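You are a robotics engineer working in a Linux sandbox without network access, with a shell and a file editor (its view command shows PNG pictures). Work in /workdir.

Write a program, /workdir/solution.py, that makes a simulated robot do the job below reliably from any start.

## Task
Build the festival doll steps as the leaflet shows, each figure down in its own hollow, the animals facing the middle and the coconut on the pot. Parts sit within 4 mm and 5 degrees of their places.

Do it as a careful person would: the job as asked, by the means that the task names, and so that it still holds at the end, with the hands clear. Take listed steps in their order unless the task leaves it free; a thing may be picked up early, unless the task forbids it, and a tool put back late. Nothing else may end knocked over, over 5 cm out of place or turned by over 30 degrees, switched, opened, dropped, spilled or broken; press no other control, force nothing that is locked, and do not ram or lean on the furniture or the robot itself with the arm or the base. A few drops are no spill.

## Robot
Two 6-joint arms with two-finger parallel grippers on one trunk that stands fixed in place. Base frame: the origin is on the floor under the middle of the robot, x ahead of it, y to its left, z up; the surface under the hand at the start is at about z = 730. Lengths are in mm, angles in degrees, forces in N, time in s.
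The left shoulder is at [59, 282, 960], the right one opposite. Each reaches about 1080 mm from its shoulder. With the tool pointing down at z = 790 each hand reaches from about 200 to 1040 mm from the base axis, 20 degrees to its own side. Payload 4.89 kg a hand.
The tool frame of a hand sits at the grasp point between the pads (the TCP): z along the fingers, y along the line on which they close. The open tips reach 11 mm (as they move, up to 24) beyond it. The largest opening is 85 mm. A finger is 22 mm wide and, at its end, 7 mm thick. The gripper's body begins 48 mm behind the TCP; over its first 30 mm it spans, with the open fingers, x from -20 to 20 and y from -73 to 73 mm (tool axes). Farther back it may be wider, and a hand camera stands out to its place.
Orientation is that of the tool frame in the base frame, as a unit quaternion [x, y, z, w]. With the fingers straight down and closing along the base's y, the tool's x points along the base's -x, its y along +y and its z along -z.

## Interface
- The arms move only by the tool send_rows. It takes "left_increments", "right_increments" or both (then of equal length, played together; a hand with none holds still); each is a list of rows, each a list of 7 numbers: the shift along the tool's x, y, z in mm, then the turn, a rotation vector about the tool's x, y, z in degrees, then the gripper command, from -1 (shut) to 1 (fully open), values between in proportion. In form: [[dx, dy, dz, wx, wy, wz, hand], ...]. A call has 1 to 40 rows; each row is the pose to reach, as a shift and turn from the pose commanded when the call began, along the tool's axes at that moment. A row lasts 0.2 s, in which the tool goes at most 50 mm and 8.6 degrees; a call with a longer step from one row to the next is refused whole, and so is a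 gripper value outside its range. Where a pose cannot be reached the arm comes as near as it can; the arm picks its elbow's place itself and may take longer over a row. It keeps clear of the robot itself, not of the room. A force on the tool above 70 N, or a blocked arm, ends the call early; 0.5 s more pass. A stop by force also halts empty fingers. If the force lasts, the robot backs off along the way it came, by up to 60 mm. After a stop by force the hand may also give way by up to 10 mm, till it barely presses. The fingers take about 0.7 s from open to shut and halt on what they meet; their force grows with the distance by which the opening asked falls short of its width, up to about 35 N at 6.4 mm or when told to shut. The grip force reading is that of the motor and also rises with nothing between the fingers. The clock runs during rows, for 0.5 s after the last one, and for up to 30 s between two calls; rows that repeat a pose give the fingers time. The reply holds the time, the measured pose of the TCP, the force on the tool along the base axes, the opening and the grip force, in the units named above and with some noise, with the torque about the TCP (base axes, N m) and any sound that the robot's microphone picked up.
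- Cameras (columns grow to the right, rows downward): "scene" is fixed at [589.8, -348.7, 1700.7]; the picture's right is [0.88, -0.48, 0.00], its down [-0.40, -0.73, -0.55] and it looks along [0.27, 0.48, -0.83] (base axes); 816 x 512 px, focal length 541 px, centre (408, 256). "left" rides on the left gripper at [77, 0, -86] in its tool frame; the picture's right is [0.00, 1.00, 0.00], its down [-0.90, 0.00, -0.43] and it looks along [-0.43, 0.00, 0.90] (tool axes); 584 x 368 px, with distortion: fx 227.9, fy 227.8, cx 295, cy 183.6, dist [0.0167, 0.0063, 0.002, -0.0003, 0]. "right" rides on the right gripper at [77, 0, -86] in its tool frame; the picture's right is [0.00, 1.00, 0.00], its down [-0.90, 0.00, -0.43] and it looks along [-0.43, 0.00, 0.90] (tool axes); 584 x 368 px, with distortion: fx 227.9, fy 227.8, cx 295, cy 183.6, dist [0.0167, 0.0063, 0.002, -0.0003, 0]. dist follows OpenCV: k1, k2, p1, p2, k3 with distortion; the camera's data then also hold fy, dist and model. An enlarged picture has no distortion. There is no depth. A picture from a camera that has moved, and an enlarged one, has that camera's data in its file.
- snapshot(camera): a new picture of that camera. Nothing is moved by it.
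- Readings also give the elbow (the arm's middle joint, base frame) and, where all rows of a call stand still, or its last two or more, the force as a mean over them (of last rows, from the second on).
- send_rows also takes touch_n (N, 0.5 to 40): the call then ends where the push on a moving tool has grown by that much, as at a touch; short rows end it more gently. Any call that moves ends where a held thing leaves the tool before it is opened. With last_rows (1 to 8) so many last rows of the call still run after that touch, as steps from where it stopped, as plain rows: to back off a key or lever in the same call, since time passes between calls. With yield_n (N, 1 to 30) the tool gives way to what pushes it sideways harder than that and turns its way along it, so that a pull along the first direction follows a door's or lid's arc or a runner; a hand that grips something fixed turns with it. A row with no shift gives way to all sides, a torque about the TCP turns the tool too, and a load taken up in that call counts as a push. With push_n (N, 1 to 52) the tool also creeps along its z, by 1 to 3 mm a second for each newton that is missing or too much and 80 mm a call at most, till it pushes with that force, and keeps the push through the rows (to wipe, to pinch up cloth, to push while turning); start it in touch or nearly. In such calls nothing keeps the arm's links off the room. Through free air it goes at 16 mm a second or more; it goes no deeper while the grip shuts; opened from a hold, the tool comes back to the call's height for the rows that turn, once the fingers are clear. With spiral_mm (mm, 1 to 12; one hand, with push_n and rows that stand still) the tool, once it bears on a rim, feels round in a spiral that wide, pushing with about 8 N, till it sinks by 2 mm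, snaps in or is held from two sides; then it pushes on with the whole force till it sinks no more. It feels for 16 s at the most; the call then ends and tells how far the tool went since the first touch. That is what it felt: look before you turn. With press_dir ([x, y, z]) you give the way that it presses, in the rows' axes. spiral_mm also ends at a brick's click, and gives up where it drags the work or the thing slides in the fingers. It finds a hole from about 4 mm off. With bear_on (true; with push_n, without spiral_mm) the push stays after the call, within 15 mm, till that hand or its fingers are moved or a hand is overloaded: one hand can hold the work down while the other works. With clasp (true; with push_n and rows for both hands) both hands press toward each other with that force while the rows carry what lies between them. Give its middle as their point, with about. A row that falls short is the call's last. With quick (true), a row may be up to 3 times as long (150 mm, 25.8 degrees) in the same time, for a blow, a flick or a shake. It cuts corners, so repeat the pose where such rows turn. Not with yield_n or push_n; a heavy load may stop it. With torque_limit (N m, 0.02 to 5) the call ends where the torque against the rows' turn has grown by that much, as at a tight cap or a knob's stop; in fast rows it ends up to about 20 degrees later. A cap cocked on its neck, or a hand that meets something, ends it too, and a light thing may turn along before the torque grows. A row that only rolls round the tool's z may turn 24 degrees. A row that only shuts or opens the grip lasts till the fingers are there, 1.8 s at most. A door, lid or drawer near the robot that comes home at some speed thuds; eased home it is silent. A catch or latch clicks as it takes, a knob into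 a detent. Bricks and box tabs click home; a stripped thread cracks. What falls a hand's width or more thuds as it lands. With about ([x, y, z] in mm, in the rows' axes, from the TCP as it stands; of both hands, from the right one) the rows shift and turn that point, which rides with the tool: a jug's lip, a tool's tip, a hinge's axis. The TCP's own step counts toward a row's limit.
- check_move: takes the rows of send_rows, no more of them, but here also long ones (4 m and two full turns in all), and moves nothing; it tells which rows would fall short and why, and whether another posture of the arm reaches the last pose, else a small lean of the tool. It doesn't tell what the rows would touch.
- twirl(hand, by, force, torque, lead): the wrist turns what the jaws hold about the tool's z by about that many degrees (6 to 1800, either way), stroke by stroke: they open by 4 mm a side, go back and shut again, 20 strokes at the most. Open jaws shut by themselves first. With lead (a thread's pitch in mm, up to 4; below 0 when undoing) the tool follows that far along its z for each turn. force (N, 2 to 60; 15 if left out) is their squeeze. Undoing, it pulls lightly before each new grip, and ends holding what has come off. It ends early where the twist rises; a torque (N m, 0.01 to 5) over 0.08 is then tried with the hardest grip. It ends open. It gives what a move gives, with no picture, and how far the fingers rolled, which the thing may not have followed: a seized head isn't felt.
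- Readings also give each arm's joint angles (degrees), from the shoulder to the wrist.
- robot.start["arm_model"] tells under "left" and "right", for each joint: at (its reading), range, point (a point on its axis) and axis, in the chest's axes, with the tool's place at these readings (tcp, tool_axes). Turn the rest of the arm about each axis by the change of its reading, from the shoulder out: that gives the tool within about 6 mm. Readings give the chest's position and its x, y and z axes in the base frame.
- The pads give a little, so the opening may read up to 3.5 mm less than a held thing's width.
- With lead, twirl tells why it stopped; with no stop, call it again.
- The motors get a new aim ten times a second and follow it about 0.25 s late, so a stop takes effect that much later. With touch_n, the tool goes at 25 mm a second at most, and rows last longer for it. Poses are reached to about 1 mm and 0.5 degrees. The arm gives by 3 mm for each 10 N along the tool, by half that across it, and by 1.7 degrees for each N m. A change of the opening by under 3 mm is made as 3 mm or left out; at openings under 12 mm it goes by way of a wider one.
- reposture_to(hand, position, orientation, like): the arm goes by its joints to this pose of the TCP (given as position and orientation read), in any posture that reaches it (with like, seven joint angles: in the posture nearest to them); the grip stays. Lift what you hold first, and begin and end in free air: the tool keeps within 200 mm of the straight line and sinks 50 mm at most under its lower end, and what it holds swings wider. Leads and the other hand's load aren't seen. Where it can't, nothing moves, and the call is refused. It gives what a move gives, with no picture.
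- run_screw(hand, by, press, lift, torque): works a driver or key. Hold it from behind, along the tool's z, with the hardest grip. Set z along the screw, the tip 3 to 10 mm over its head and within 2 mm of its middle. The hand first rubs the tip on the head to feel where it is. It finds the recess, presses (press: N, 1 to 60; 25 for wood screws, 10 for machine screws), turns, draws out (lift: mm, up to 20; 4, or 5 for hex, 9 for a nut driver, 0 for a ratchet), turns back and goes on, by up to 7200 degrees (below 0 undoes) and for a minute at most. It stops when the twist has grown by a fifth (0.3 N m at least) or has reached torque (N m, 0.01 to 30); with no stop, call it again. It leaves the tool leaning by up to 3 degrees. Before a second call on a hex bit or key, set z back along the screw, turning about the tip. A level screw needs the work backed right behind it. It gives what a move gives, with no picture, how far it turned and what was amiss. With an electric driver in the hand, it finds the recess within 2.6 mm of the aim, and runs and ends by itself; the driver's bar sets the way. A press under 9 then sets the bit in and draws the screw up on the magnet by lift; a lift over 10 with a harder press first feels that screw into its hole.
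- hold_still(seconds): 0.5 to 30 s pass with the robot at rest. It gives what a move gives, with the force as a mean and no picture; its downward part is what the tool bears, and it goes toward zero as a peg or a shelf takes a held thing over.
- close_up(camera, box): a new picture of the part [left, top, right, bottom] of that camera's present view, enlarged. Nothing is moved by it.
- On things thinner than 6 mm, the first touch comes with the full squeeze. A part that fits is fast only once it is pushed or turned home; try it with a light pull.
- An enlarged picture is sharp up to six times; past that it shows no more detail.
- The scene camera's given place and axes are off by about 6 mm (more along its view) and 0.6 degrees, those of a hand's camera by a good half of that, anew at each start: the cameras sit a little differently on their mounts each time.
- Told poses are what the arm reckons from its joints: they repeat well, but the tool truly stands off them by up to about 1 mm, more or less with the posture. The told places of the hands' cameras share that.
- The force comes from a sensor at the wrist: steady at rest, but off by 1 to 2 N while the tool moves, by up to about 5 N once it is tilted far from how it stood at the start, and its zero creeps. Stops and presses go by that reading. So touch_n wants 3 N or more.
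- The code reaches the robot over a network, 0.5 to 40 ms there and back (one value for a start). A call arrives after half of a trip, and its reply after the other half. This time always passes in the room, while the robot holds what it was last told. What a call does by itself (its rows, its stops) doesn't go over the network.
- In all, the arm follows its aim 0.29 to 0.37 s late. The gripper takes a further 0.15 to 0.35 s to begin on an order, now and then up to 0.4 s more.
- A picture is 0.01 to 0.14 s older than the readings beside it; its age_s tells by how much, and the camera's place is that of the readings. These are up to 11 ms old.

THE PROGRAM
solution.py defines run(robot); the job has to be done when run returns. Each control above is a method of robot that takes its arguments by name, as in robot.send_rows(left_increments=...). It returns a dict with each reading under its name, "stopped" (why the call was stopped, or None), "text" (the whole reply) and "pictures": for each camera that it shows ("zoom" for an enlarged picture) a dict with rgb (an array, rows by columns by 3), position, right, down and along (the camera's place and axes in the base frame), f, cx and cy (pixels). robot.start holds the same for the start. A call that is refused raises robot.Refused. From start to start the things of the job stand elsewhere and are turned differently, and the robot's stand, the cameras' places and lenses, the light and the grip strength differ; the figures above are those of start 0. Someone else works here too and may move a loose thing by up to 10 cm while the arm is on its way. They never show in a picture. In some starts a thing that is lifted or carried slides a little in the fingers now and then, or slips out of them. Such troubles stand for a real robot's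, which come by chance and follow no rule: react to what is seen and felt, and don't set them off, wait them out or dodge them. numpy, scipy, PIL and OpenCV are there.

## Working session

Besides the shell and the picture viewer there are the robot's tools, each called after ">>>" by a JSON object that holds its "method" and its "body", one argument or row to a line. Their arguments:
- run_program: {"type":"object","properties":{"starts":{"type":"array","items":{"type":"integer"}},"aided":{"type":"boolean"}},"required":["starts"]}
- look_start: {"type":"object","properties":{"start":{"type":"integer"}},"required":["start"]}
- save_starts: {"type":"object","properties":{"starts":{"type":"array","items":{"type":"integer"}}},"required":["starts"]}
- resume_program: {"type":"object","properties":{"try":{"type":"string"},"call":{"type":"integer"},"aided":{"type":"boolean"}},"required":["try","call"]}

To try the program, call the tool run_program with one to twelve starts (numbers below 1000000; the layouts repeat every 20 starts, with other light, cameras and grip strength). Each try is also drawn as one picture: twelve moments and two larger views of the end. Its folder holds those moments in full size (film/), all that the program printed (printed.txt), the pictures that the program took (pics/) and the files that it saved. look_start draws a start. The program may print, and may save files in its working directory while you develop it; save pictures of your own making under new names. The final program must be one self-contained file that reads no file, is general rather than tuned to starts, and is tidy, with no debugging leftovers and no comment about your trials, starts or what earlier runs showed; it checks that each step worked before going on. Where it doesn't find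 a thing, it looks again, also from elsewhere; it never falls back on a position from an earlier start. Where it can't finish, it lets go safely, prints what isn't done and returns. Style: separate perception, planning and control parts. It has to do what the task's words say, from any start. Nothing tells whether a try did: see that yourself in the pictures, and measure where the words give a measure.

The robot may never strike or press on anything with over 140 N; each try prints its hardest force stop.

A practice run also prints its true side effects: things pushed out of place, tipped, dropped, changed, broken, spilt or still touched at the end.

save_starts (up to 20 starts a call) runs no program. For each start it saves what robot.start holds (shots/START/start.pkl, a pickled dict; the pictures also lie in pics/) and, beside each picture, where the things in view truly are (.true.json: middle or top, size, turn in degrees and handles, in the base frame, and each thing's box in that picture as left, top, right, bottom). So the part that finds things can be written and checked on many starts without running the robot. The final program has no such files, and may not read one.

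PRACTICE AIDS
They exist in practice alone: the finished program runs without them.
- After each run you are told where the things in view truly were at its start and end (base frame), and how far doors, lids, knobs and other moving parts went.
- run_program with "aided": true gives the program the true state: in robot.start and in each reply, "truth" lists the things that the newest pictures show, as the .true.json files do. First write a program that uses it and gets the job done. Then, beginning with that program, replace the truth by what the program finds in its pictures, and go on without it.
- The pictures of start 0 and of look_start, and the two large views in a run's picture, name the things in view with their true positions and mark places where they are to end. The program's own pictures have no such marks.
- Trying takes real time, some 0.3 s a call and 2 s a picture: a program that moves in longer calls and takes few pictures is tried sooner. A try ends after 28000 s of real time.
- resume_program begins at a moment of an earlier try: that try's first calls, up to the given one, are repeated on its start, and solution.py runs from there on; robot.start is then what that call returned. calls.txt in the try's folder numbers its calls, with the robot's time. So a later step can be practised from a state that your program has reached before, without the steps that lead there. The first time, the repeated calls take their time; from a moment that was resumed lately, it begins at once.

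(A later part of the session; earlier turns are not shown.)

```bash
cd /workdir && cat src/c_body.py src/d_vision.py
```

```text
# =============================================================================
# Model of the robot
# =============================================================================

FULL_OPENING = 85.2
CAMERA_ON_TOOL = frame(np.array([[0, 1, 0], [-0.9024, 0, -0.431], [-0.431, 0, 0.9024]]).T, (77, 0, -87))
TOOL_DOWN = turn(Y, 180)


def fingertip(width):
    """How far the finger tips reach beyond the TCP at this opening."""
    return np.sqrt(57.5 ** 2 - (37 - (85.4 - width) / 2) ** 2) - 33.3


@functools.cache
def gripper(width, with_camera=True):
    """The hand at this opening, in the tool frame."""
    y, tip = width / 2, fingertip(width)
    knuckle = np.interp(width, (0, 34, 85), (61, 66, 74))
    pad = box(-11, 11, y, y + 7, tip - 37.5, tip)
    backing = np.vstack([box(-11, 11, y + 6, y + 8, tip - 40, tip - 4), box(-11, 11, y + 6, y + 13, tip - 40, tip - 12)])
    follower = np.vstack([box(-14, 14, y + 2, y + 14, tip - 52, tip - 38), box(-14, 14, y + 20, y + 32, tip - 56, tip - 44)])
    links = np.vstack([box(-20, 20, y + 2, y + 32, tip - 56, tip - 50), box(-20, 20, 8, knuckle, -85, -60)])
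    finger = [pad, backing, follower, links]
    palm = np.vstack([box(-20, 20, -22, 22, -47, -45), lathe([(40, -88), (42, -175)], 12)])
    camera = [box(60, 99, -14, 14, -118, -76), box(0, 62, -14, 14, -125, -100), box(-56, -30, -22, 22, -125, -75)]
    return Solids(finger + [part * (1, -1, 1) for part in finger] + [palm] + (camera if with_camera else []))


@functools.cache
def gripper_points(width):
    solids = gripper(width)
    fine, coarse = solids.surface(8)[0], solids.surface(16)[0]
    rims = np.vstack([along(a, b, 6 if index < 8 else 18) for index, a, b, _, _ in solids.edges()])
    rims = rims[solids.gap(rims) > -0.1]
    return np.vstack([fine[fine[:, 2] > -30], coarse[coarse[:, 2] <= -30], rims, np.unique(solids.corners, axis=0)])


class Arm:
    """Kinematics of one arm, in the elbow-up posture. Its six joint angles come in rows."""

    UPPER, FORE, SIDEWAYS, WRIST, HAND = 425.0, 392.2, 134.0, 100.0, 242.0
    LOWEST = np.array([-100, -60, 9, -55, 18, -171])
    HIGHEST = np.array([100, 100, 145, 255, 162, 171])

    def __init__(self, name):
        self.name = name
        self.side = 1 if name == "left" else -1
        self.shoulder = np.array([60.0, 420.0 * self.side, 960.0])

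    def _chain(self, joints):
        swing, lift, elbow, pitch, bend, roll = np.radians(np.atleast_2d(joints)).T[..., None]
        out = X * np.cos(swing) - self.side * Y * np.sin(swing)
        inward = -self.side * np.cross(Z, out)

        def ray(angle):
            return out * np.sin(angle) + Z * np.cos(angle)

        at_elbow = self.shoulder + 7 * inward + self.UPPER * ray(lift)
        at_wrist = at_elbow + self.FORE * ray(lift + elbow)
        at_bend = at_wrist + (self.SIDEWAYS - 7) * inward
        link = ray(lift + elbow - pitch + np.pi / 2)
        centre = at_bend + self.WRIST * link
        z = -ray(lift + elbow - pitch) * np.sin(bend) + inward * np.cos(bend)
        x = -link * np.cos(roll) + self.side * np.cross(z, link) * np.sin(roll)
        tool = np.tile(np.eye(4), (len(z), 1, 1))
        tool[:, :3] = np.stack([x, np.cross(z, x), z, centre + self.HAND * z], axis=2)
        rods = [(self.shoulder + 138 * inward, at_elbow + 131 * inward, 60), (at_elbow, at_wrist, 45),
                (at_wrist - 15 * inward, at_bend, 45), (at_bend - 15 * link, centre, 45), (centre - 20 * z, centre + 60 * z, 45)]
        return tool, rods

    def tool(self, joints):
        return self._chain(joints)[0]

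    def balls(self, joints):
        """Centres (for each row of angles) and radii of balls that fill the links."""
        centres, radii = [], []
        for a, b, radius in self._chain(joints)[1]:
            for share in np.linspace(0, 1, int(np.linalg.norm(b[0] - a[0]) / 40) + 2):
                centres.append(a + share * (b - a))
                radii.append(radius + 3)
        return np.stack(centres, axis=1), np.array(radii, float)

    def solids(self, joints):
        knob = ball(0, 0, 0, 1.05)[::2]
        return Solids([np.vstack([a + radius * knob, b + radius * knob]) for a, b, radius in self._chain(joints)[1]])

    def solve(self, poses):
        """Joint angles for tool poses, and which of the poses can be reached."""
        poses = np.reshape(poses, (-1, 4, 4))
        x, z = poses[:, :3, 0], poses[:, :3, 2]
        centre = poses[:, :3, 3] - self.HAND * z - self.shoulder
        radius = np.maximum(np.hypot(centre[:, 0], centre[:, 1]), self.SIDEWAYS)
        yaw = np.arctan2(centre[:, 1], centre[:, 0]) + self.side * np.arcsin(self.SIDEWAYS / radius)
        out = np.c_[np.cos(yaw), np.sin(yaw), 0 * yaw]
        across = np.cross(Z, out)
        link = unit(np.cross(z, across))
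        ahead, up = dot(centre - self.WRIST * link, out), (centre - self.WRIST * link)[:, 2]
        elbow = np.arccos(np.clip((ahead ** 2 + up ** 2 - self.UPPER ** 2 - self.FORE ** 2) / (2 * self.UPPER * self.FORE), -1, 1))
        lift = np.arctan2(ahead, up) - np.arctan2(self.FORE * np.sin(elbow), self.UPPER + self.FORE * np.cos(elbow))
        pitch = lift + elbow + np.pi / 2 - np.arctan2(dot(link, out), link[:, 2])
        bend = np.arccos(np.clip(-self.side * dot(z, across), -1, 1))
        roll = self.side * np.arctan2(dot(np.cross(link, x), z), -dot(link, x))
        joints = np.degrees(np.c_[-self.side * yaw, lift, elbow, pitch, bend, roll])
        joints[:, 3] = wrap(joints[:, 3] - 100) + 100
        return joints, ((joints > self.LOWEST) & (joints < self.HIGHEST)).all(1)

    def strain(self, joints):
        """A cost that grows toward the end of the arm's reach and the limits of its wrist."""
        return (np.maximum(30 - joints[:, 2], 0) / 8) ** 2 + (np.maximum(np.abs(joints[:, 4] - 90) - 50, 0) / 12) ** 2 \
            + (np.maximum(np.abs(joints[:, 5]) - 150, 0) / 12) ** 2


# =============================================================================
# Perception: laying the models onto pictures
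# =============================================================================

# Each colour is a stretch in the plane of log(red / green) and log(blue / green), with its
# width, and a range of log brightness.
COLOURS = {
    "beige": ((0.05, -0.15), (0.10, -0.21), 0.07, (-0.8, 1)),
    "pale": ((0.20, -0.31), (0.34, -0.46), 0.07, (-1.2, 1)),
    "wood": ((0.22, -0.32), (0.42, -0.62), 0.08, (-2, 1)),
    "brown": ((0.26, -0.24), (0.45, -0.38), 0.07, (-2, -0.5)),
    "gold": ((0.15, -0.68), (0.42, -0.95), 0.15, (-2, 1)),
    "yellow": ((0.12, -0.58), (0.25, -1.20), 0.12, (-1.4, 1)),
    "orange": ((0.40, -0.48), (0.65, -0.80), 0.15, (-1.2, 1)),
    "red": ((0.55, -0.10), (1.40, -0.20), 0.14, (-2, 1)),
    "green": ((-0.30, -0.40), (-0.95, -0.90), 0.17, (-2, 1)),
    "teal": ((-0.35, 0.02), (-1.10, 0.08), 0.10, (-2, 1)),
    "blue": ((-0.15, 0.30), (-0.60, 0.65), 0.14, (-2, 1)),
    "purple": ((0.22, 0.28), (0.50, 0.85), 0.14, (-2, 1)),
    "grey": ((0.00, 0.06), (0.10, -0.06), 0.07, (-1.7, -0.25)),
    "white": ((0.00, 0.00), (0.04, -0.08), 0.06, (-0.7, 1)),
    "pink": ((0.22, -0.03), (0.45, -0.03), 0.08, (-1.2, 1)),
    "dark": ((0.00, 0.00), (0.00, -0.02), 0.10, (-3, -0.3)),
}
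BASE_TINT = np.array([1.37, 1.0, 0.60])
DIRECTIONS = 8
FACES, HALO, EDGES = 44, 20, 72
SIGHTS = spiral(160)


class View:
    """A picture, the place of its camera and the parts of the robot that may stand in its way."""

    def __init__(self, camera, picture, correction, gains, robot_parts):
        u, _, v = np.linalg.svd(np.array([picture["right"], picture["down"], picture["along"]]).T)
        self.camera = camera
        self.told = frame(u @ v, picture["position"])
        self.pose = self.told @ correction
        self.focal, self.centre = picture["f"], np.array([picture["cx"], picture["cy"]]) - 0.5
        self.rgb = np.asarray(picture["rgb"], np.uint8)
        self.size = np.array(self.rgb.shape[1::-1])
        self.robot_parts = robot_parts
        self.smooth = cv2.GaussianBlur(self.rgb * np.asarray(gains, np.float32), (0, 0), 0.8)
        self.smooth /= np.percentile(self.smooth[::4, ::4].max(2), 90) + 1
        self.tones = np.log(self.smooth + np.float32(0.3))
        self.fresh, self.atlases = 1, {}

    @property
    def eye(self):
        return self.pose[:3, 3]

    def project(self, points, pose=None):
        local = carry(inverse(self.pose if pose is None else pose), points)
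        return self.centre + self.focal * local[..., :2] / np.maximum(local[..., 2:], 1.0)

    def scale(self, points):
        """Pixels to the mm at these points."""
        return self.focal / np.maximum((points - self.eye) @ self.pose[:3, 2], 1.0)

    def gradients(self, points, normals):
        """How fast the points' pixels move along the normals as the points shift."""
        inward = -dot(normals, self.project(points) - self.centre) / self.focal
        return self.scale(points)[:, None] * np.c_[normals, inward] @ self.pose[:3, :3].T

    def shows(self, points, others=()):
        pixels = self.project(points)
        shown = ((pixels > 3) & (pixels < self.size - 4)).all(1)
        parts = [*self.robot_parts, *others]
        if shown.any() and parts:
            middles = np.array([pose[:3, :3] @ solids.middle + pose[:3, 3] for solids, pose in parts])
            low, high = points[shown].min(0), points[shown].max(0)
            misses = off_line(middles, self.eye, (low + high) / 2) - np.linalg.norm(high - low) / 2
            for k, (solids, pose) in enumerate(parts):
                if misses[k] < solids.radius:
                    local, skin = inverse(pose), -1.0 if k < len(self.robot_parts) else 0.3
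                    shown[shown] = ~solids.hides(carry(local, points[shown]), carry(local, self.eye), skin)
        return shown

    def read(self, image, pixels):
        return cv2.remap(image, pixels.astype(np.float32), None, cv2.INTER_LINEAR)

    def colours(self):
        """For each colour, how well each pixel agrees with it, in per cent."""
        red, green, blue = np.log(self.smooth + np.float32(0.08)).transpose(2, 0, 1)
        u, v, light = red - green, blue - green, (red + green + blue) / 3
        maps = []
        for (u0, v0), (u1, v1), width, (darkest, brightest) in COLOURS.values():
            du, dv = u1 - u0, v1 - v0
            share = np.clip(((u - u0) * du + (v - v0) * dv) / (du * du + dv * dv), 0, 1)
            off = ((u - u0 - share * du) ** 2 + (v - v0 - share * dv) ** 2) / width ** 2
            maps.append(100.5 * np.exp(-0.5 * (off + ((light - np.clip(light, darkest, brightest)) / 0.2) ** 2)))
        return np.array(maps, np.uint8)

    def discount(self, parts):
        """Marks the edges that known things explain, so that searches pass over them."""
        self.fresh, self.atlases = np.ones(self.rgb.shape[:2], np.uint8), {}
        for k, (shape, pose) in enumerate(parts):
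            points = carry(pose, shape.edge_points[shape.seen_edges(carry(inverse(pose), self.eye))[0]])
            points = points[self.shows(points, parts[:k] + parts[k + 1:])]
            for (u, v), scale in zip(self.project(points), self.scale(points)):
                cv2.circle(self.fresh, (round(u), round(v)), round(1 + 0.6 * shape.spacing * scale), 0, -1)

    def atlas(self, slack):
        """The colour maps, then maps of the edges of each direction, all forgiving this many pixels."""
        if slack not in self.atlases:
            gx, gy = (cv2.Sobel(self.tones, cv2.CV_32F, *order, scale=0.25) for order in ((1, 0), (0, 1)))
            xx, yy, xy = (gx * gx).sum(2), (gy * gy).sum(2), (gx * gy).sum(2)
            strength = (xx + yy) / (xx + yy + 0.12 ** 2) * self.fresh
            disc = cv2.getStructuringElement(cv2.MORPH_ELLIPSE, (2 * slack - 1, 2 * slack - 1))
            maps = [cv2.blur(colour, (slack | 1, slack | 1)) for colour in self.colours]
            for angle in np.arange(DIRECTIONS) * 2 * np.pi / DIRECTIONS:
                agree = ((xx - yy) * float(np.cos(angle)) + 2 * xy * float(np.sin(angle))) / (xx + yy + 1e-9)
                edges = cv2.GaussianBlur(cv2.dilate(strength * np.maximum(agree, 0) ** 2, disc), (0, 0), 0.4 * slack)
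                maps.append(100 * edges - 50 * cv2.blur(edges, (8 * slack + 1, 8 * slack + 1)))
            stride = (slack + 1) // 2
            atlas = np.array([layer[::stride, ::stride].astype(np.int8) for layer in maps])
            atlas[:, [0, -1]] = atlas[:, :, [0, -1]] = 0
            self.atlases[slack] = atlas, stride
        return self.atlases[slack]

    def edge_offsets(self, pixels, normals, reach):
        """How far along each normal the likeliest edge lies, and how clear it is (0 to 1)."""
        steps = np.arange(-np.ceil(reach.max()) - 1.5, np.ceil(reach.max()) + 1.6, 0.5)
        line = pixels[:, None] + steps[:, None] * normals[:, None]
        sideways = 1.5 * normals[:, None, ::-1] * (1, -1)
        profile = sum(self.read(self.tones, line + k * sideways) for k in (-1, 0, 1)) / 3
        slope = np.linalg.norm(profile[:, 4:] - profile[:, :-4], axis=2)
        before, peak, after = slope[:, :-2], slope[:, 1:-1], slope[:, 2:]
        where = steps[3:-3] + 0.25 * (before - after) / np.minimum(before - 2 * peak + after, -1e-6)
        crest = (peak >= before) & (peak > after) & (np.abs(where) < reach[:, None])
        clarity = np.where(crest, peak ** 2 / (peak ** 2 + 0.07 ** 2), 0)
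        best = (clarity * np.sqrt(peak) * np.exp(-np.minimum((where / reach[:, None]) ** 2, 1))).argmax(1)[:, None]
        return np.take_along_axis(where, best, 1)[:, 0], np.take_along_axis(clarity, best, 1)[:, 0]


@dataclass
class Guess:
    """Shapes that move as one, and how far they may be off along and about the axes of a pivot."""
    parts: list
    pivot: np.ndarray
    spread: tuple
    step: np.ndarray = field(default_factory=lambda: np.zeros(6))

    @property
    def motion(self):
        return self.pivot @ twist(self.step) @ inverse(self.pivot)

    @property
    def pose(self):
        return self.motion @ self.parts[0][1]

    def placed(self):
        return [(shape, self.motion @ pose) for shape, pose in self.parts]


def edges_in_view(view, shape, pose, others, reach):
    """The shape's edge points that show, the edge pixels found near them, their normals, offsets and clarity."""
    index, _ = shape.seen_edges(carry(inverse(pose), view.eye))
    points = carry(pose, shape.edge_points[index])
    shown = view.shows(points, others)
    points, tangents = points[shown], shape.edge_tangents[index[shown]] @ pose[:3, :3].T
    pixels = view.project(points)
    run = view.project(points + tangents) - pixels
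    broadside = np.linalg.norm(run, axis=1) > 0.25 * view.scale(points)
    points, pixels, normals = points[broadside], pixels[broadside], unit(run[broadside, ::-1] * (1, -1))
    if not len(points):
        return None
    offsets, clarity = view.edge_offsets(pixels, normals, np.clip(reach * view.scale(points), 1.5, 30))
    return points, pixels + offsets[:, None] * normals, normals, offsets, clarity


def leverage(pivot, points, gradients):
    """How the misfits change as the points shift along and turn about the pivot's axes."""
    return np.c_[gradients @ pivot[:3, :3], np.radians(np.cross(points - pivot[:3, 3], gradients) @ pivot[:3, :3])]


def fit(guesses, views, others=(), reaches=(3.0, 1.5, 0.8), loose_cameras=None):
    """Moves the guesses (and loose cameras, given with their spreads) till the edges agree with the pictures."""
    loose_cameras = loose_cameras or {}
    cameras = {name: np.zeros(6) for name in loose_cameras}
    steps = [guess.step for guess in guesses] + list(cameras.values())
    stiffness = np.concatenate([guess.spread for guess in guesses] + list(loose_cameras.values())) ** -2.0
    first_poses = [view.pose for view in views]
    for reach in reaches:
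        placed = [(k, part) for k, guess in enumerate(guesses) for part in guess.placed()]
        matches = []
        for view, (k, part) in itertools.product(views, placed):
            found = edges_in_view(view, *part, [p for _, p in placed if p is not part] + list(others), reach)
            if found:
                matches.append((view, k, carry(inverse(guesses[k].motion), found[0]), found[1], found[2], found[4], part[0].tolerance))
        for _ in range(4):
            normal, pull = np.diag(stiffness), stiffness * np.concatenate(steps)
            for view, k, points, targets, normals, clarity, tolerance in matches:
                points = carry(guesses[k].motion, points)
                misfit, scale, gradients = dot(view.project(points) - targets, normals), view.scale(points), view.gradients(points, normals)
                jacobian = np.zeros((len(points), len(stiffness)))
                jacobian[:, 6 * k:6 * k + 6] = leverage(guesses[k].pivot @ shift(*guesses[k].step[:3]), points, gradients)
                if view.camera in cameras:
                    j = 6 * (len(guesses) + list(cameras).index(view.camera))
                    jacobian[:, j:j + 6] = -leverage(view.pose, points, gradients)
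                noise = np.hypot(0.2, tolerance * scale)
                outlier = np.maximum(1.5 * noise, 0.3 * (reach - 0.8) * scale)
                weight = clarity / (1 + (misfit / outlier) ** 2) / noise ** 2 * min(0.25, 40 / len(points))
                normal += jacobian.T @ (weight[:, None] * jacobian)
                pull += jacobian.T @ (weight * misfit)
            for step, change in zip(steps, np.linalg.solve(normal, pull).reshape(-1, 6)):
                step -= change
            for view, pose in zip(views, first_poses):
                if view.camera in cameras:
                    view.pose = pose @ twist(cameras[view.camera])
    return cameras


def edge_support(shape, pose, views, others=()):
    """The share of the shape's edges that the pictures bear out, along its worst axis, and the length in view."""
    found, total, count = np.zeros(3), np.full(3, 1e-6), 0
    for view in views:
        edges = edges_in_view(view, shape, pose, others, 3 * shape.tolerance)
        if edges:
            points, _, normals, offsets, clarity = edges
            slack = np.hypot(0.8, 2 * shape.tolerance * view.scale(points))
            weights = (unit(view.gradients(points, normals)) @ pose[:3, :3]) ** 2 + 0.02
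            found += (clarity * np.exp(-0.5 * (offsets / slack) ** 2)) @ weights
            total += weights.sum(0)
            count += len(points)
    return (found / total).min(), count * shape.spacing


def colour_support(shape, pose, views, others=()):
    """The share of the shape's surface in view that has its colour."""
    found, count = 0.0, 0
    for view in views:
        points, channels, _ = stencil(shape, int(sight_index(shape, carry(inverse(pose), view.eye))))
        points, channels = carry(pose, points[:FACES]), channels[:FACES]
        shown = view.shows(points, others)
        column, row = view.project(points[shown]).round().astype(int).T
        found += np.sqrt(view.colours[channels[shown], row, column] / 100).sum()
        count += shown.sum()
    return found / max(count, 1)


def sight_index(shape, eyes):
    """Which of the SIGHTS is nearest to each camera place, given in the shape's frame."""
    return ((eyes - shape.middle) @ SIGHTS.T).argmax(-1)


@functools.cache
def stencil(shape, index):
    """What to expect from one side: points on faces, just outside and on edges; the colours of the
    first two sorts, and the directions of the edges."""
    rng = np.random.default_rng(0)
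    eye = shape.middle + SIGHTS[index] * (300 + shape.radius)
    channel = np.array([list(COLOURS).index(name) for name in shape.face_colours])
    facing = np.maximum(dot(shape.face_normals, unit(eye - shape.face_points)), 0) + 1e-6
    faces = rng.choice(len(facing), 2 * FACES, p=facing / facing.sum())
    faces = faces[np.argsort(shape.hides(shape.face_points[faces], eye), kind="stable")[:FACES]]
    edges, outline = shape.seen_edges(eye)
    sight = unit(eye - shape.edge_points[edges])
    sideways = np.cross(shape.edge_tangents[edges], sight)
    length = np.linalg.norm(sideways, axis=1)
    rim = rng.choice(len(edges), 2 * HALO, p=length * outline / np.sum(length * outline))
    outward = unit(sideways[rim]) * np.sign(dot(sideways[rim], shape.edge_normals[edges[rim]].sum(1)))[:, None]
    halo = shape.edge_points[edges[rim]] + (2.5 + 0.05 * shape.radius) * outward
    halo = halo[np.argsort(shape.hides(halo - 100 * sight[rim], eye), kind="stable")[:HALO]]
    nearest = np.linalg.norm(np.cross(halo[:, None] - shape.face_points[faces], SIGHTS[index]), axis=2).argmin(1)
    telling = length[:, None] * (unit(sideways) ** 2 + 0.02)
    edges = edges[np.searchsorted(np.cumsum((telling / telling.sum(0)).mean(1)), (np.arange(EDGES) + 0.5) / EDGES)]
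    return (np.vstack([shape.face_points[faces], halo, shape.edge_points[edges]]).astype(np.float32),
            np.r_[channel[faces], channel[faces][nearest]].astype(np.int32), shape.edge_tangents[edges].astype(np.float32))


def rate(shape, views, poses, slack):
    """Scores many poses of a shape at once, forgiving `slack` mm."""
    weights = np.repeat((0.5 / FACES, -0.3 / HALO, 1 / EDGES), (FACES, HALO, EDGES)).astype(np.float32) / 100
    middles = poses[:, :3, :3] @ shape.middle + poses[:, :3, 3]
    total, count = np.zeros((2, len(poses)))
    for view in views:
        pixels, scale = view.project(middles), view.scale(middles)
        share = np.clip(np.minimum(pixels, view.size - pixels).min(1) / np.minimum(shape.radius * scale, 80), 0, 1)
        inside = np.flatnonzero(share > 0.2)
        if not len(inside):
            continue
        wanted = slack * np.median(scale[inside])
        atlas, stride = view.atlas(min((2, 3, 5, 8, 13), key=lambda size: abs(np.log(size / wanted))))
        height, width = atlas.shape[1:]
        focal, (u0, v0) = np.float32(view.focal / stride), np.float32(view.centre / stride + 0.5)
        for some in np.array_split(inside, len(inside) // 2000 + 1):
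            local = (inverse(view.pose) @ poses[some]).astype(np.float32)
            rotation, origin = local[:, :3, :3], local[:, :3, 3:]
            sides, which = np.unique(sight_index(shape, -(origin * rotation).sum(1)), return_inverse=True)
            points, colours, tangents = (np.array(column)[which] for column in zip(*(stencil(shape, int(k)) for k in sides)))
            x, y, z = (rotation @ points.transpose(0, 2, 1) + origin).transpose(1, 0, 2)
            dx, dy, dz = (rotation @ tangents.transpose(0, 2, 1)).transpose(1, 0, 2)
            x, y = x / np.maximum(z, 1), y / np.maximum(z, 1)
            angle = np.arctan2(dx - x[:, -EDGES:] * dz, y[:, -EDGES:] * dz - dy)
            channel = np.c_[colours, len(COLOURS) + np.rint(angle * np.float32(DIRECTIONS / np.pi)).astype(np.int32) % DIRECTIONS]
            column = np.clip(x * focal + u0, 0, width - 1).astype(np.int32)
            row = np.clip(y * focal + v0, 0, height - 1).astype(np.int32)
            total[some] += share[some] * (atlas.take((channel * height + row) * width + column) @ weights)
            count[some] += share[some]
    return total / np.maximum(count, 1)


def colour_evidence(shape, views, points):
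    """How much the pictures show the shape's colours about each of the points."""
    names, shares = np.unique(shape.face_colours, return_counts=True)
    total, count = np.zeros((2, len(points)))
    for view in views:
        size = 2 * round(min(0.4 * shape.radius, 20) * np.median(view.scale(points))) + 1
        evidence = sum(np.sqrt(share * cv2.blur(view.colours[list(COLOURS).index(name)], (size, size)).astype(np.float32))
                       for name, share in zip(names, (shares / shares.sum()).tolist()))
        inside = view.shows(points)
        column, row = view.project(points[inside]).round().astype(int).T
        total[inside] += evidence[row, column]
        count[inside] += 1
    return total / np.maximum(count, 1)


def best_poses(kind, views, poses, slack, freedom, count, axes=np.eye(3)):
    """Breeds the best few distinct poses from those given. `freedom` weighs shifts along and turns about the axes."""
    shape, rng = kind.shape, np.random.default_rng(0)
    for fineness, kept in ((1, 30), (0.7, 14), (0.5, 7), (0.35, 4), (0.25, 2), (0.2, 1)):
        poses = poses[np.argsort(-rate(shape, views, poses, slack * fineness))[:600 * count]]
        sideways = poses[:, :3, 1] * {1: 1, 2: np.sign(poses[:, :3, 1] @ (0.6, 0.8, 0))[:, None]}.get(kind.fold, 0)
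        marks = np.c_[poses[:, :3, :3] @ shape.middle + poses[:, :3, 3], 0.7 * shape.radius * sideways, 25 * poses[:, :3, 2]]
        alive, chosen = np.ones(len(poses), bool), []
        while alive.any() and len(chosen) < kept * count:
            chosen.append(alive.argmax())
            alive &= np.linalg.norm(marks - marks[chosen[-1]], axis=1) > 2.2 * slack
        poses = np.repeat(poses[chosen], 12 * np.count_nonzero(freedom), axis=0)
        steps = rng.normal(size=(len(poses), 6)) * freedom * rng.uniform(0.2, 0.9, (len(poses), 1)) * slack * fineness
        steps[::len(poses) // len(chosen)] = 0
        middles = poses[:, :3, :3] @ shape.middle + poses[:, :3, 3] + steps[:, :3] @ axes.T
        spins = np.einsum("nij,ni->nj", poses[:, :3, :3], steps[:, 3:] @ axes.T)
        spins /= np.linalg.norm(np.cross(unit(spins)[:, None], np.diag(shape.extent)), axis=(1, 2))[:, None] + 1e-9
        poses[:, :3, :3] = poses[:, :3, :3] @ Rotation.from_rotvec(spins).as_matrix()
        poses[:, :3, 3] = middles - poses[:, :3, :3] @ shape.middle
    return poses[::len(poses) // len(chosen)]
```

```bash
cd /workdir && cat src/e_world.py
```

```text
# =============================================================================
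# Perception: keeping track of the things
# =============================================================================

GOOD_MATCH = 0.27
FALLEN_SPREAD = (4, 4, 3, 8, 8, 8)


def resting_spread(kind):
    """How far a thing that stands upright may be off along and about the base's axes."""
    return 3, 3, 1.2, 0.3, 0.3, 8 if kind.is_figure else 2


def held_spread(kind):
    """How far a held thing may be off along and about the tool's axes."""
    rocking = 2.5 if kind.is_figure else 0.4
    return 3, 0.5, 2, rocking, 4, rocking


@dataclass(eq=False)
class Thing:
    kind: Kind
    pose: np.ndarray

    @property
    def part(self):
        return self.kind.shape, self.pose

    @property
    def middle(self):
        return carry(self.pose, self.kind.shape.middle)

    def corners(self, margin=0.0):
        low, high = self.kind.shape.low - margin, self.kind.shape.high + margin
        return carry(self.pose, box(*np.c_[low, high].ravel()))


class World:
    """What is known of the things on the table."""

    def __init__(self):
        self.things, self.strays = [], []
        self.places = leaflet_places()
        self.fixtures = [(Solids([box(560, 1400, -700, 1000, TABLE_Z - 40, TABLE_Z)]), np.eye(4))]
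        self.unexplored = [(Solids([box(600, 1400, -700, 1000, TABLE_Z, TABLE_Z + 140)]), np.eye(4))]

    def all(self, *kinds):
        return [thing for thing in self.things if thing.kind in kinds]

    @property
    def base(self):
        return self.all(BASE)[0]

    @property
    def stand(self):
        return [self.base] + [place.thing for place in self.places if place.thing]

    def missing(self, kinds):
        return [kind for kind in kinds if len(self.all(kind)) < kind.count]

    def forget(self, thing):
        """Takes a thing off the map; it stays among the strays till one of its kind turns up."""
        self.things.remove(thing)
        self.strays.append(thing)
        for place in self.places:
            if place.thing is thing:
                place.thing = None

    def add(self, thing):
        self.things.append(thing)
        if strays := [stray for stray in self.strays if stray.kind is thing.kind]:
            self.strays.remove(min(strays, key=lambda stray: apart(stray.pose, thing.pose)[0]))
        for place in self.places:
            if place.kind is thing.kind and not place.thing and self.fits(place, thing):
                place.thing = thing

    def loose(self, kind):
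        return [thing for thing in self.all(kind) if thing not in self.stand]

    def parts(self, without=()):
        return [thing.part for thing in self.things if thing not in without]

    def obstacles(self, without=()):
        return self.parts(without) + self.fixtures + self.unexplored

    def seat(self, place):
        if place.bearer is None:
            return self.base.pose @ place.offset
        return (place.bearer.thing.pose if place.bearer.thing else self.seat(place.bearer)) @ place.offset

    def seats(self, place):
        return [self.seat(place) @ spin for spin in place.kind.spins]

    def nearest_seat(self, place, pose):
        return min(self.seats(place), key=lambda seat: apart(seat, pose)[1])

    def move_stand(self, motion):
        for thing in self.stand:
            thing.pose = motion @ thing.pose

    def relief(self):
        """A function that gives the height of the known things under each of many points."""
        corner, cell, heights = np.array([300, -800]), 5, np.full((240, 380), TABLE_Z, np.float32)

        def cells(points):
            return tuple(np.moveaxis(np.clip((points[..., :2] - corner) / cell, 0, np.array(heights.shape) - 1).astype(int), -1, 0))

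        for shape, pose in self.parts():
            points = carry(pose, np.vstack([shape.face_points, shape.edge_points]))
            np.maximum.at(heights, cells(points), points[:, 2])
        heights = cv2.morphologyEx(heights, cv2.MORPH_CLOSE, np.ones((3, 3)))
        return lambda points: heights[cells(points)]

    def fits(self, place, thing):
        distance, angle = apart(self.nearest_seat(place, thing.pose), thing.pose)
        return distance < 3 and (angle if thing.kind.fold else lean(thing.pose)) < 4

    def is_taken(self, thing):
        """Whether a thing would lie inside a known one."""
        shape = thing.kind.shape
        points = carry(thing.pose, (shape.face_points - 2 * shape.face_normals)[::5])
        for other in self.things:
            if np.linalg.norm(other.middle - thing.middle) < other.kind.shape.radius + shape.radius:
                inside = other.kind.shape.gap(carry(inverse(other.pose), points)) < -1
                if inside.mean() > (0.35 if thing.kind.is_figure and other.kind in (BASE, TREAD) else 0.15):
                    return True
        return False


class Perception:
    """Takes pictures and finds the things in them."""

    def __init__(self, robot, hands, world):
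        self.robot, self.hands, self.world = robot, hands, world
        self.corrections = {name: np.eye(4) for name in robot.start["pictures"]}
        self.gains = {name: np.ones(3) for name in robot.start["pictures"]}
        self.whole = {name: View(name, picture, np.eye(4), np.ones(3), []) for name, picture in robot.start["pictures"].items()}

    def look(self, camera, points=None):
        """A new picture, enlarged about the points."""
        whole = self.whole[camera]
        low, high = np.zeros(2), whole.size
        if points is not None:
            told = self.hands[camera].pose @ CAMERA_ON_TOOL if camera in self.hands else whole.told
            pixels = np.clip(whole.project(points, told @ self.corrections[camera]), 0, whole.size)
            size = np.minimum(np.maximum(np.ptp(pixels, axis=0) + 8, whole.size / 5), whole.size)
            low = np.clip((pixels.min(0) + pixels.max(0) - size) / 2, 0, whole.size - size)
            high = low + size
        picture = self.robot.close_up(camera=camera, box=[float(v) for v in (*low, *high)])["pictures"]["zoom"]
        robot_parts = [(gripper(round(hand.width) + 1, name != camera), hand.pose) for name, hand in self.hands.items()]
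        robot_parts += [(hand.arm.solids(hand.joints), np.eye(4)) for name, hand in self.hands.items() if name != camera]
        return View(camera, picture, self.corrections[camera], self.gains[camera], robot_parts)

    def look_over(self, camera, area, tiles):
        """Enlarged pictures of an area, so many along each of its sides."""
        middle, first, second = area
        centres = (2 * np.arange(tiles) + 1) / tiles - 1
        first, second, reach = np.array(first), np.array(second), 1 / tiles + 25 / np.linalg.norm(first)
        return [self.look(camera, middle + box(a - reach, a + reach, b - reach, b + reach, -1, 1) @ np.array([first, second, 25 * Z]) + 20 * Z)
                for a in centres for b in centres]

    def match(self, thing, views, pose=None):
        """How well the pictures bear out a thing (0 to 1), or None if it hardly shows."""
        shape, pose, others = thing.kind.shape, thing.pose if pose is None else pose, self.world.parts([thing])
        edges, length = edge_support(shape, pose, views, others)
        colours = colour_support(shape, pose, views, others)
        return None if length < 2 * shape.radius else edges * (1 if thing.kind in KEPT_ON else colours)

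    def calibrate(self, camera, views):
        """Finds how a hand's camera sits on its mount and tints its pictures, from several views of the base."""
        base = Guess([self.world.base.part], self.world.base.pose, (10, 10, 1, 0.15, 0.15, 3))
        step = fit([base], views, reaches=(12, 9, 6, 4, 2, 1, 0.8), loose_cameras={camera: (4, 4, 10, 0.5, 0.5, 0.5)})[camera]
        if edge_support(BASE.shape, base.pose, views)[0] < 0.65:
            return False
        self.corrections[camera] = self.corrections[camera] @ twist(step)
        self.world.base.pose = base.pose
        top = carry(base.pose, grid(BASE_HEIGHT * Z, 60 * X, 80 * Y, 10))
        tint = np.median(np.vstack([view.read(view.smooth, view.project(top)[None])[0] for view in views]), axis=0)
        self.gains[camera] = self.gains[camera] * BASE_TINT * tint[1] / tint
        return True

    def seeds(self, kind, views, area, fallen):
        """Many poses in which such a thing may lie in an area, mostly where its colours show."""
        shape, relief, rng = kind.shape, self.world.relief(), np.random.default_rng(len(views))
        places = grid(*area, 4)
        places[:, 2] = relief(places) if fallen else area[0][2]
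        evidence = colour_evidence(shape, views, places + min(shape.middle[2], 15 if fallen else np.inf) * Z) + 1e-3
        likelihood = (evidence / evidence.max()) ** (6 if kind.is_figure else 2)
        count = (8000 if kind.is_figure else 40000) * (6 if fallen else 1)
        places = places[rng.choice(len(places), count, p=likelihood / likelihood.sum())]
        rotations = Rotation.from_rotvec(rng.uniform(0, 2 * np.pi, (count, 1)) * Z)
        if fallen:
            tipping = rng.normal(size=(count, 3)) * rng.choice((0.01, 0.01, 0.1, 0.25, 1.0), (count, 1))
            rests = np.array(kind.rests)[rng.integers(len(kind.rests), size=count), :3, :3]
            rotations = rotations * Rotation.from_rotvec(tipping) * Rotation.from_matrix(rests)
        poses = np.tile(np.eye(4, dtype=np.float32), (count, 1, 1))
        poses[:, :3, :3] = rotations.as_matrix()
        poses[:, :3, 3] = places - poses[:, :3, :3] @ shape.middle * (1, 1, 0)
        if fallen:
            probes = np.vstack([points[rng.choice(len(points), 24)] for points in (shape.corners, shape.face_points)]).astype(np.float32)
            for some in np.array_split(poses, count // 4000):
                points = probes @ some[:, :3, :3].transpose(0, 2, 1) + some[:, None, :3, 3]
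                sunk = np.sort(relief(points) - points[..., 2], axis=1)
                some[:, 2, 3] += sunk[np.arange(len(some)), rng.choice((-1, -1, -3, -8), len(some))]
        return poses

    def candidates(self, kind, views, area, fallen):
        """Likely poses of such a thing in an area, fitted to the pictures."""
        shape, seeds = kind.shape, self.seeds(kind, views, area, fallen)
        freedom, spread = ((1, 1, 1, 1, 1, 1), FALLEN_SPREAD) if fallen else ((1, 1, 0, 0, 0, 1), resting_spread(kind))
        poses = best_poses(kind, views, seeds, 4 if kind.is_figure else 7, freedom, 10 if fallen else kind.count + 3)
        for pose in poses[:1] if kind in KEPT_ON else poses:
            guess = Guess([(shape, pose.astype(float))], shift(*carry(pose, shape.middle)), spread)
            fit([guess], views, self.world.parts())
            yield guess.pose

    def discover(self, kinds, views, area, fallen=False):
        """Adds the missing things of these kinds that show in an area, the clearest first."""
        world = self.world
        for view in views:
            view.discount(world.parts())
        options = [Thing(kind, pose) for kind in world.missing(kinds) for pose in self.candidates(kind, views, area, fallen)]
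        for bar in (1.7 * GOOD_MATCH, 1.3 * GOOD_MATCH, GOOD_MATCH):
            options = [thing for thing in options if world.missing([thing.kind]) and not world.is_taken(thing)]
            scores = {thing: (self.match(thing, views) or 0) * (1 if lean(thing.pose) < 10 else 0.85) for thing in options}
            for thing in sorted(options, key=scores.get, reverse=True):
                if scores[thing] > bar and world.missing([thing.kind]) and not world.is_taken(thing):
                    world.add(thing)

    def locate(self, thing, views):
        """Corrects the pose of a thing that should be about where it was; tells whether it is there."""
        spread = FALLEN_SPREAD if lean(thing.pose) > 4 else resting_spread(thing.kind)
        guess = Guess([thing.part], shift(*thing.middle), spread)
        fit([guess], views, self.world.parts([thing]), (4, 2.5, 1.5, 0.8))
        if (self.match(thing, views, guess.pose) or 0) < GOOD_MATCH:
            return False
        thing.pose = guess.pose
        return True

    def gone(self, views, middle, reach):
        """The parts about a point that should show in the pictures and do not."""
        held = [hand.load for hand in self.hands.values()]
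        things = [thing for thing in self.world.all(*PARTS) if thing not in held
                  and np.linalg.norm(thing.middle - middle) < reach + thing.kind.shape.radius]
        return [thing for thing in things if colour_support(*thing.part, views, self.world.parts([thing])) < 0.4
                and self.match(thing, views) is not None and not self.locate(thing, views)]

    def stand_guess(self, place):
        """The parts of the stand that tell where a place is."""
        things = [thing for thing in self.world.stand if thing is not place.thing
                  and (not thing.kind.is_figure or place.bearer and thing is place.bearer.thing)]
        return things, Guess([thing.part for thing in things], shift(*self.world.seat(place)[:3, 3]), (3, 3, 1.5, 0.3, 0.3, 1))

    def find_in_hand(self, hand, views):
        """The pose of the held thing, which may have slid and turned between the pads."""
        thing, pads = hand.load, hand.pose @ shift(0, 0, 12)
        angles = np.arange(-8, 9) * np.degrees(2.5 / thing.kind.shape.radius)
        slides = np.array([pads @ shift(*move) for move in grid(np.zeros(3), 12 * X, 12 * Z, 2)])
        seeds = np.vstack([slides @ turn(Y, angle) @ inverse(pads) @ thing.pose for angle in angles])
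        starts = [thing.pose, *best_poses(thing.kind, views, seeds, 2, (1, 0, 1, 0, 1, 0), 3, pads[:3, :3])]
        guesses = [Guess([(thing.kind.shape, pose)], pads, held_spread(thing.kind)) for pose in starts]
        for guess in guesses:
            fit([guess], views, self.world.parts([thing]))
        ratings = [(self.match(thing, views, guess.pose) or 0) / (1 + sum(apart(guess.pose, thing.pose)) / 50) for guess in guesses]
        return starts[np.argmax(ratings)]

    def measure(self, hand, place, views):
        """Corrects the poses of the held thing and of the stand; tells whether the pictures bear out each."""
        thing = hand.load
        things, stand = self.stand_guess(place)
        held = Guess([(thing.kind.shape, self.find_in_hand(hand, views))], hand.pose @ shift(0, 0, 12), held_spread(thing.kind))
        loose = {view.camera: (1.5, 1.5, 1.5, 0.25, 0.25, 0.25) for view in views if view.camera != hand.name}
        fit([held, stand], views, self.world.parts(things + [thing]), (4, 2.5, 1.5, 0.8, 0.8), loose)
        self.world.move_stand(stand.motion)
        hand.regard(held.pose)
        bearer = place.bearer.thing if place.bearer else self.world.base
        return [(score := self.match(part, views)) is None or score > GOOD_MATCH for part in (thing, bearer)]

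    def is_seated(self, place, views):
        """Measures a thing on its place and tells whether it sits as it should."""
        thing = place.thing
        things, stand = self.stand_guess(place)
        guess = Guess([thing.part], thing.pose, (2, 2, 0.8, 0.5, 0.5, 3))
        fit([guess, stand], views, self.world.parts(things + [thing]))
        self.world.move_stand(stand.motion)
        thing.pose = guess.pose
        return self.world.fits(place, thing) and (self.match(thing, views) or 0) > GOOD_MATCH
```

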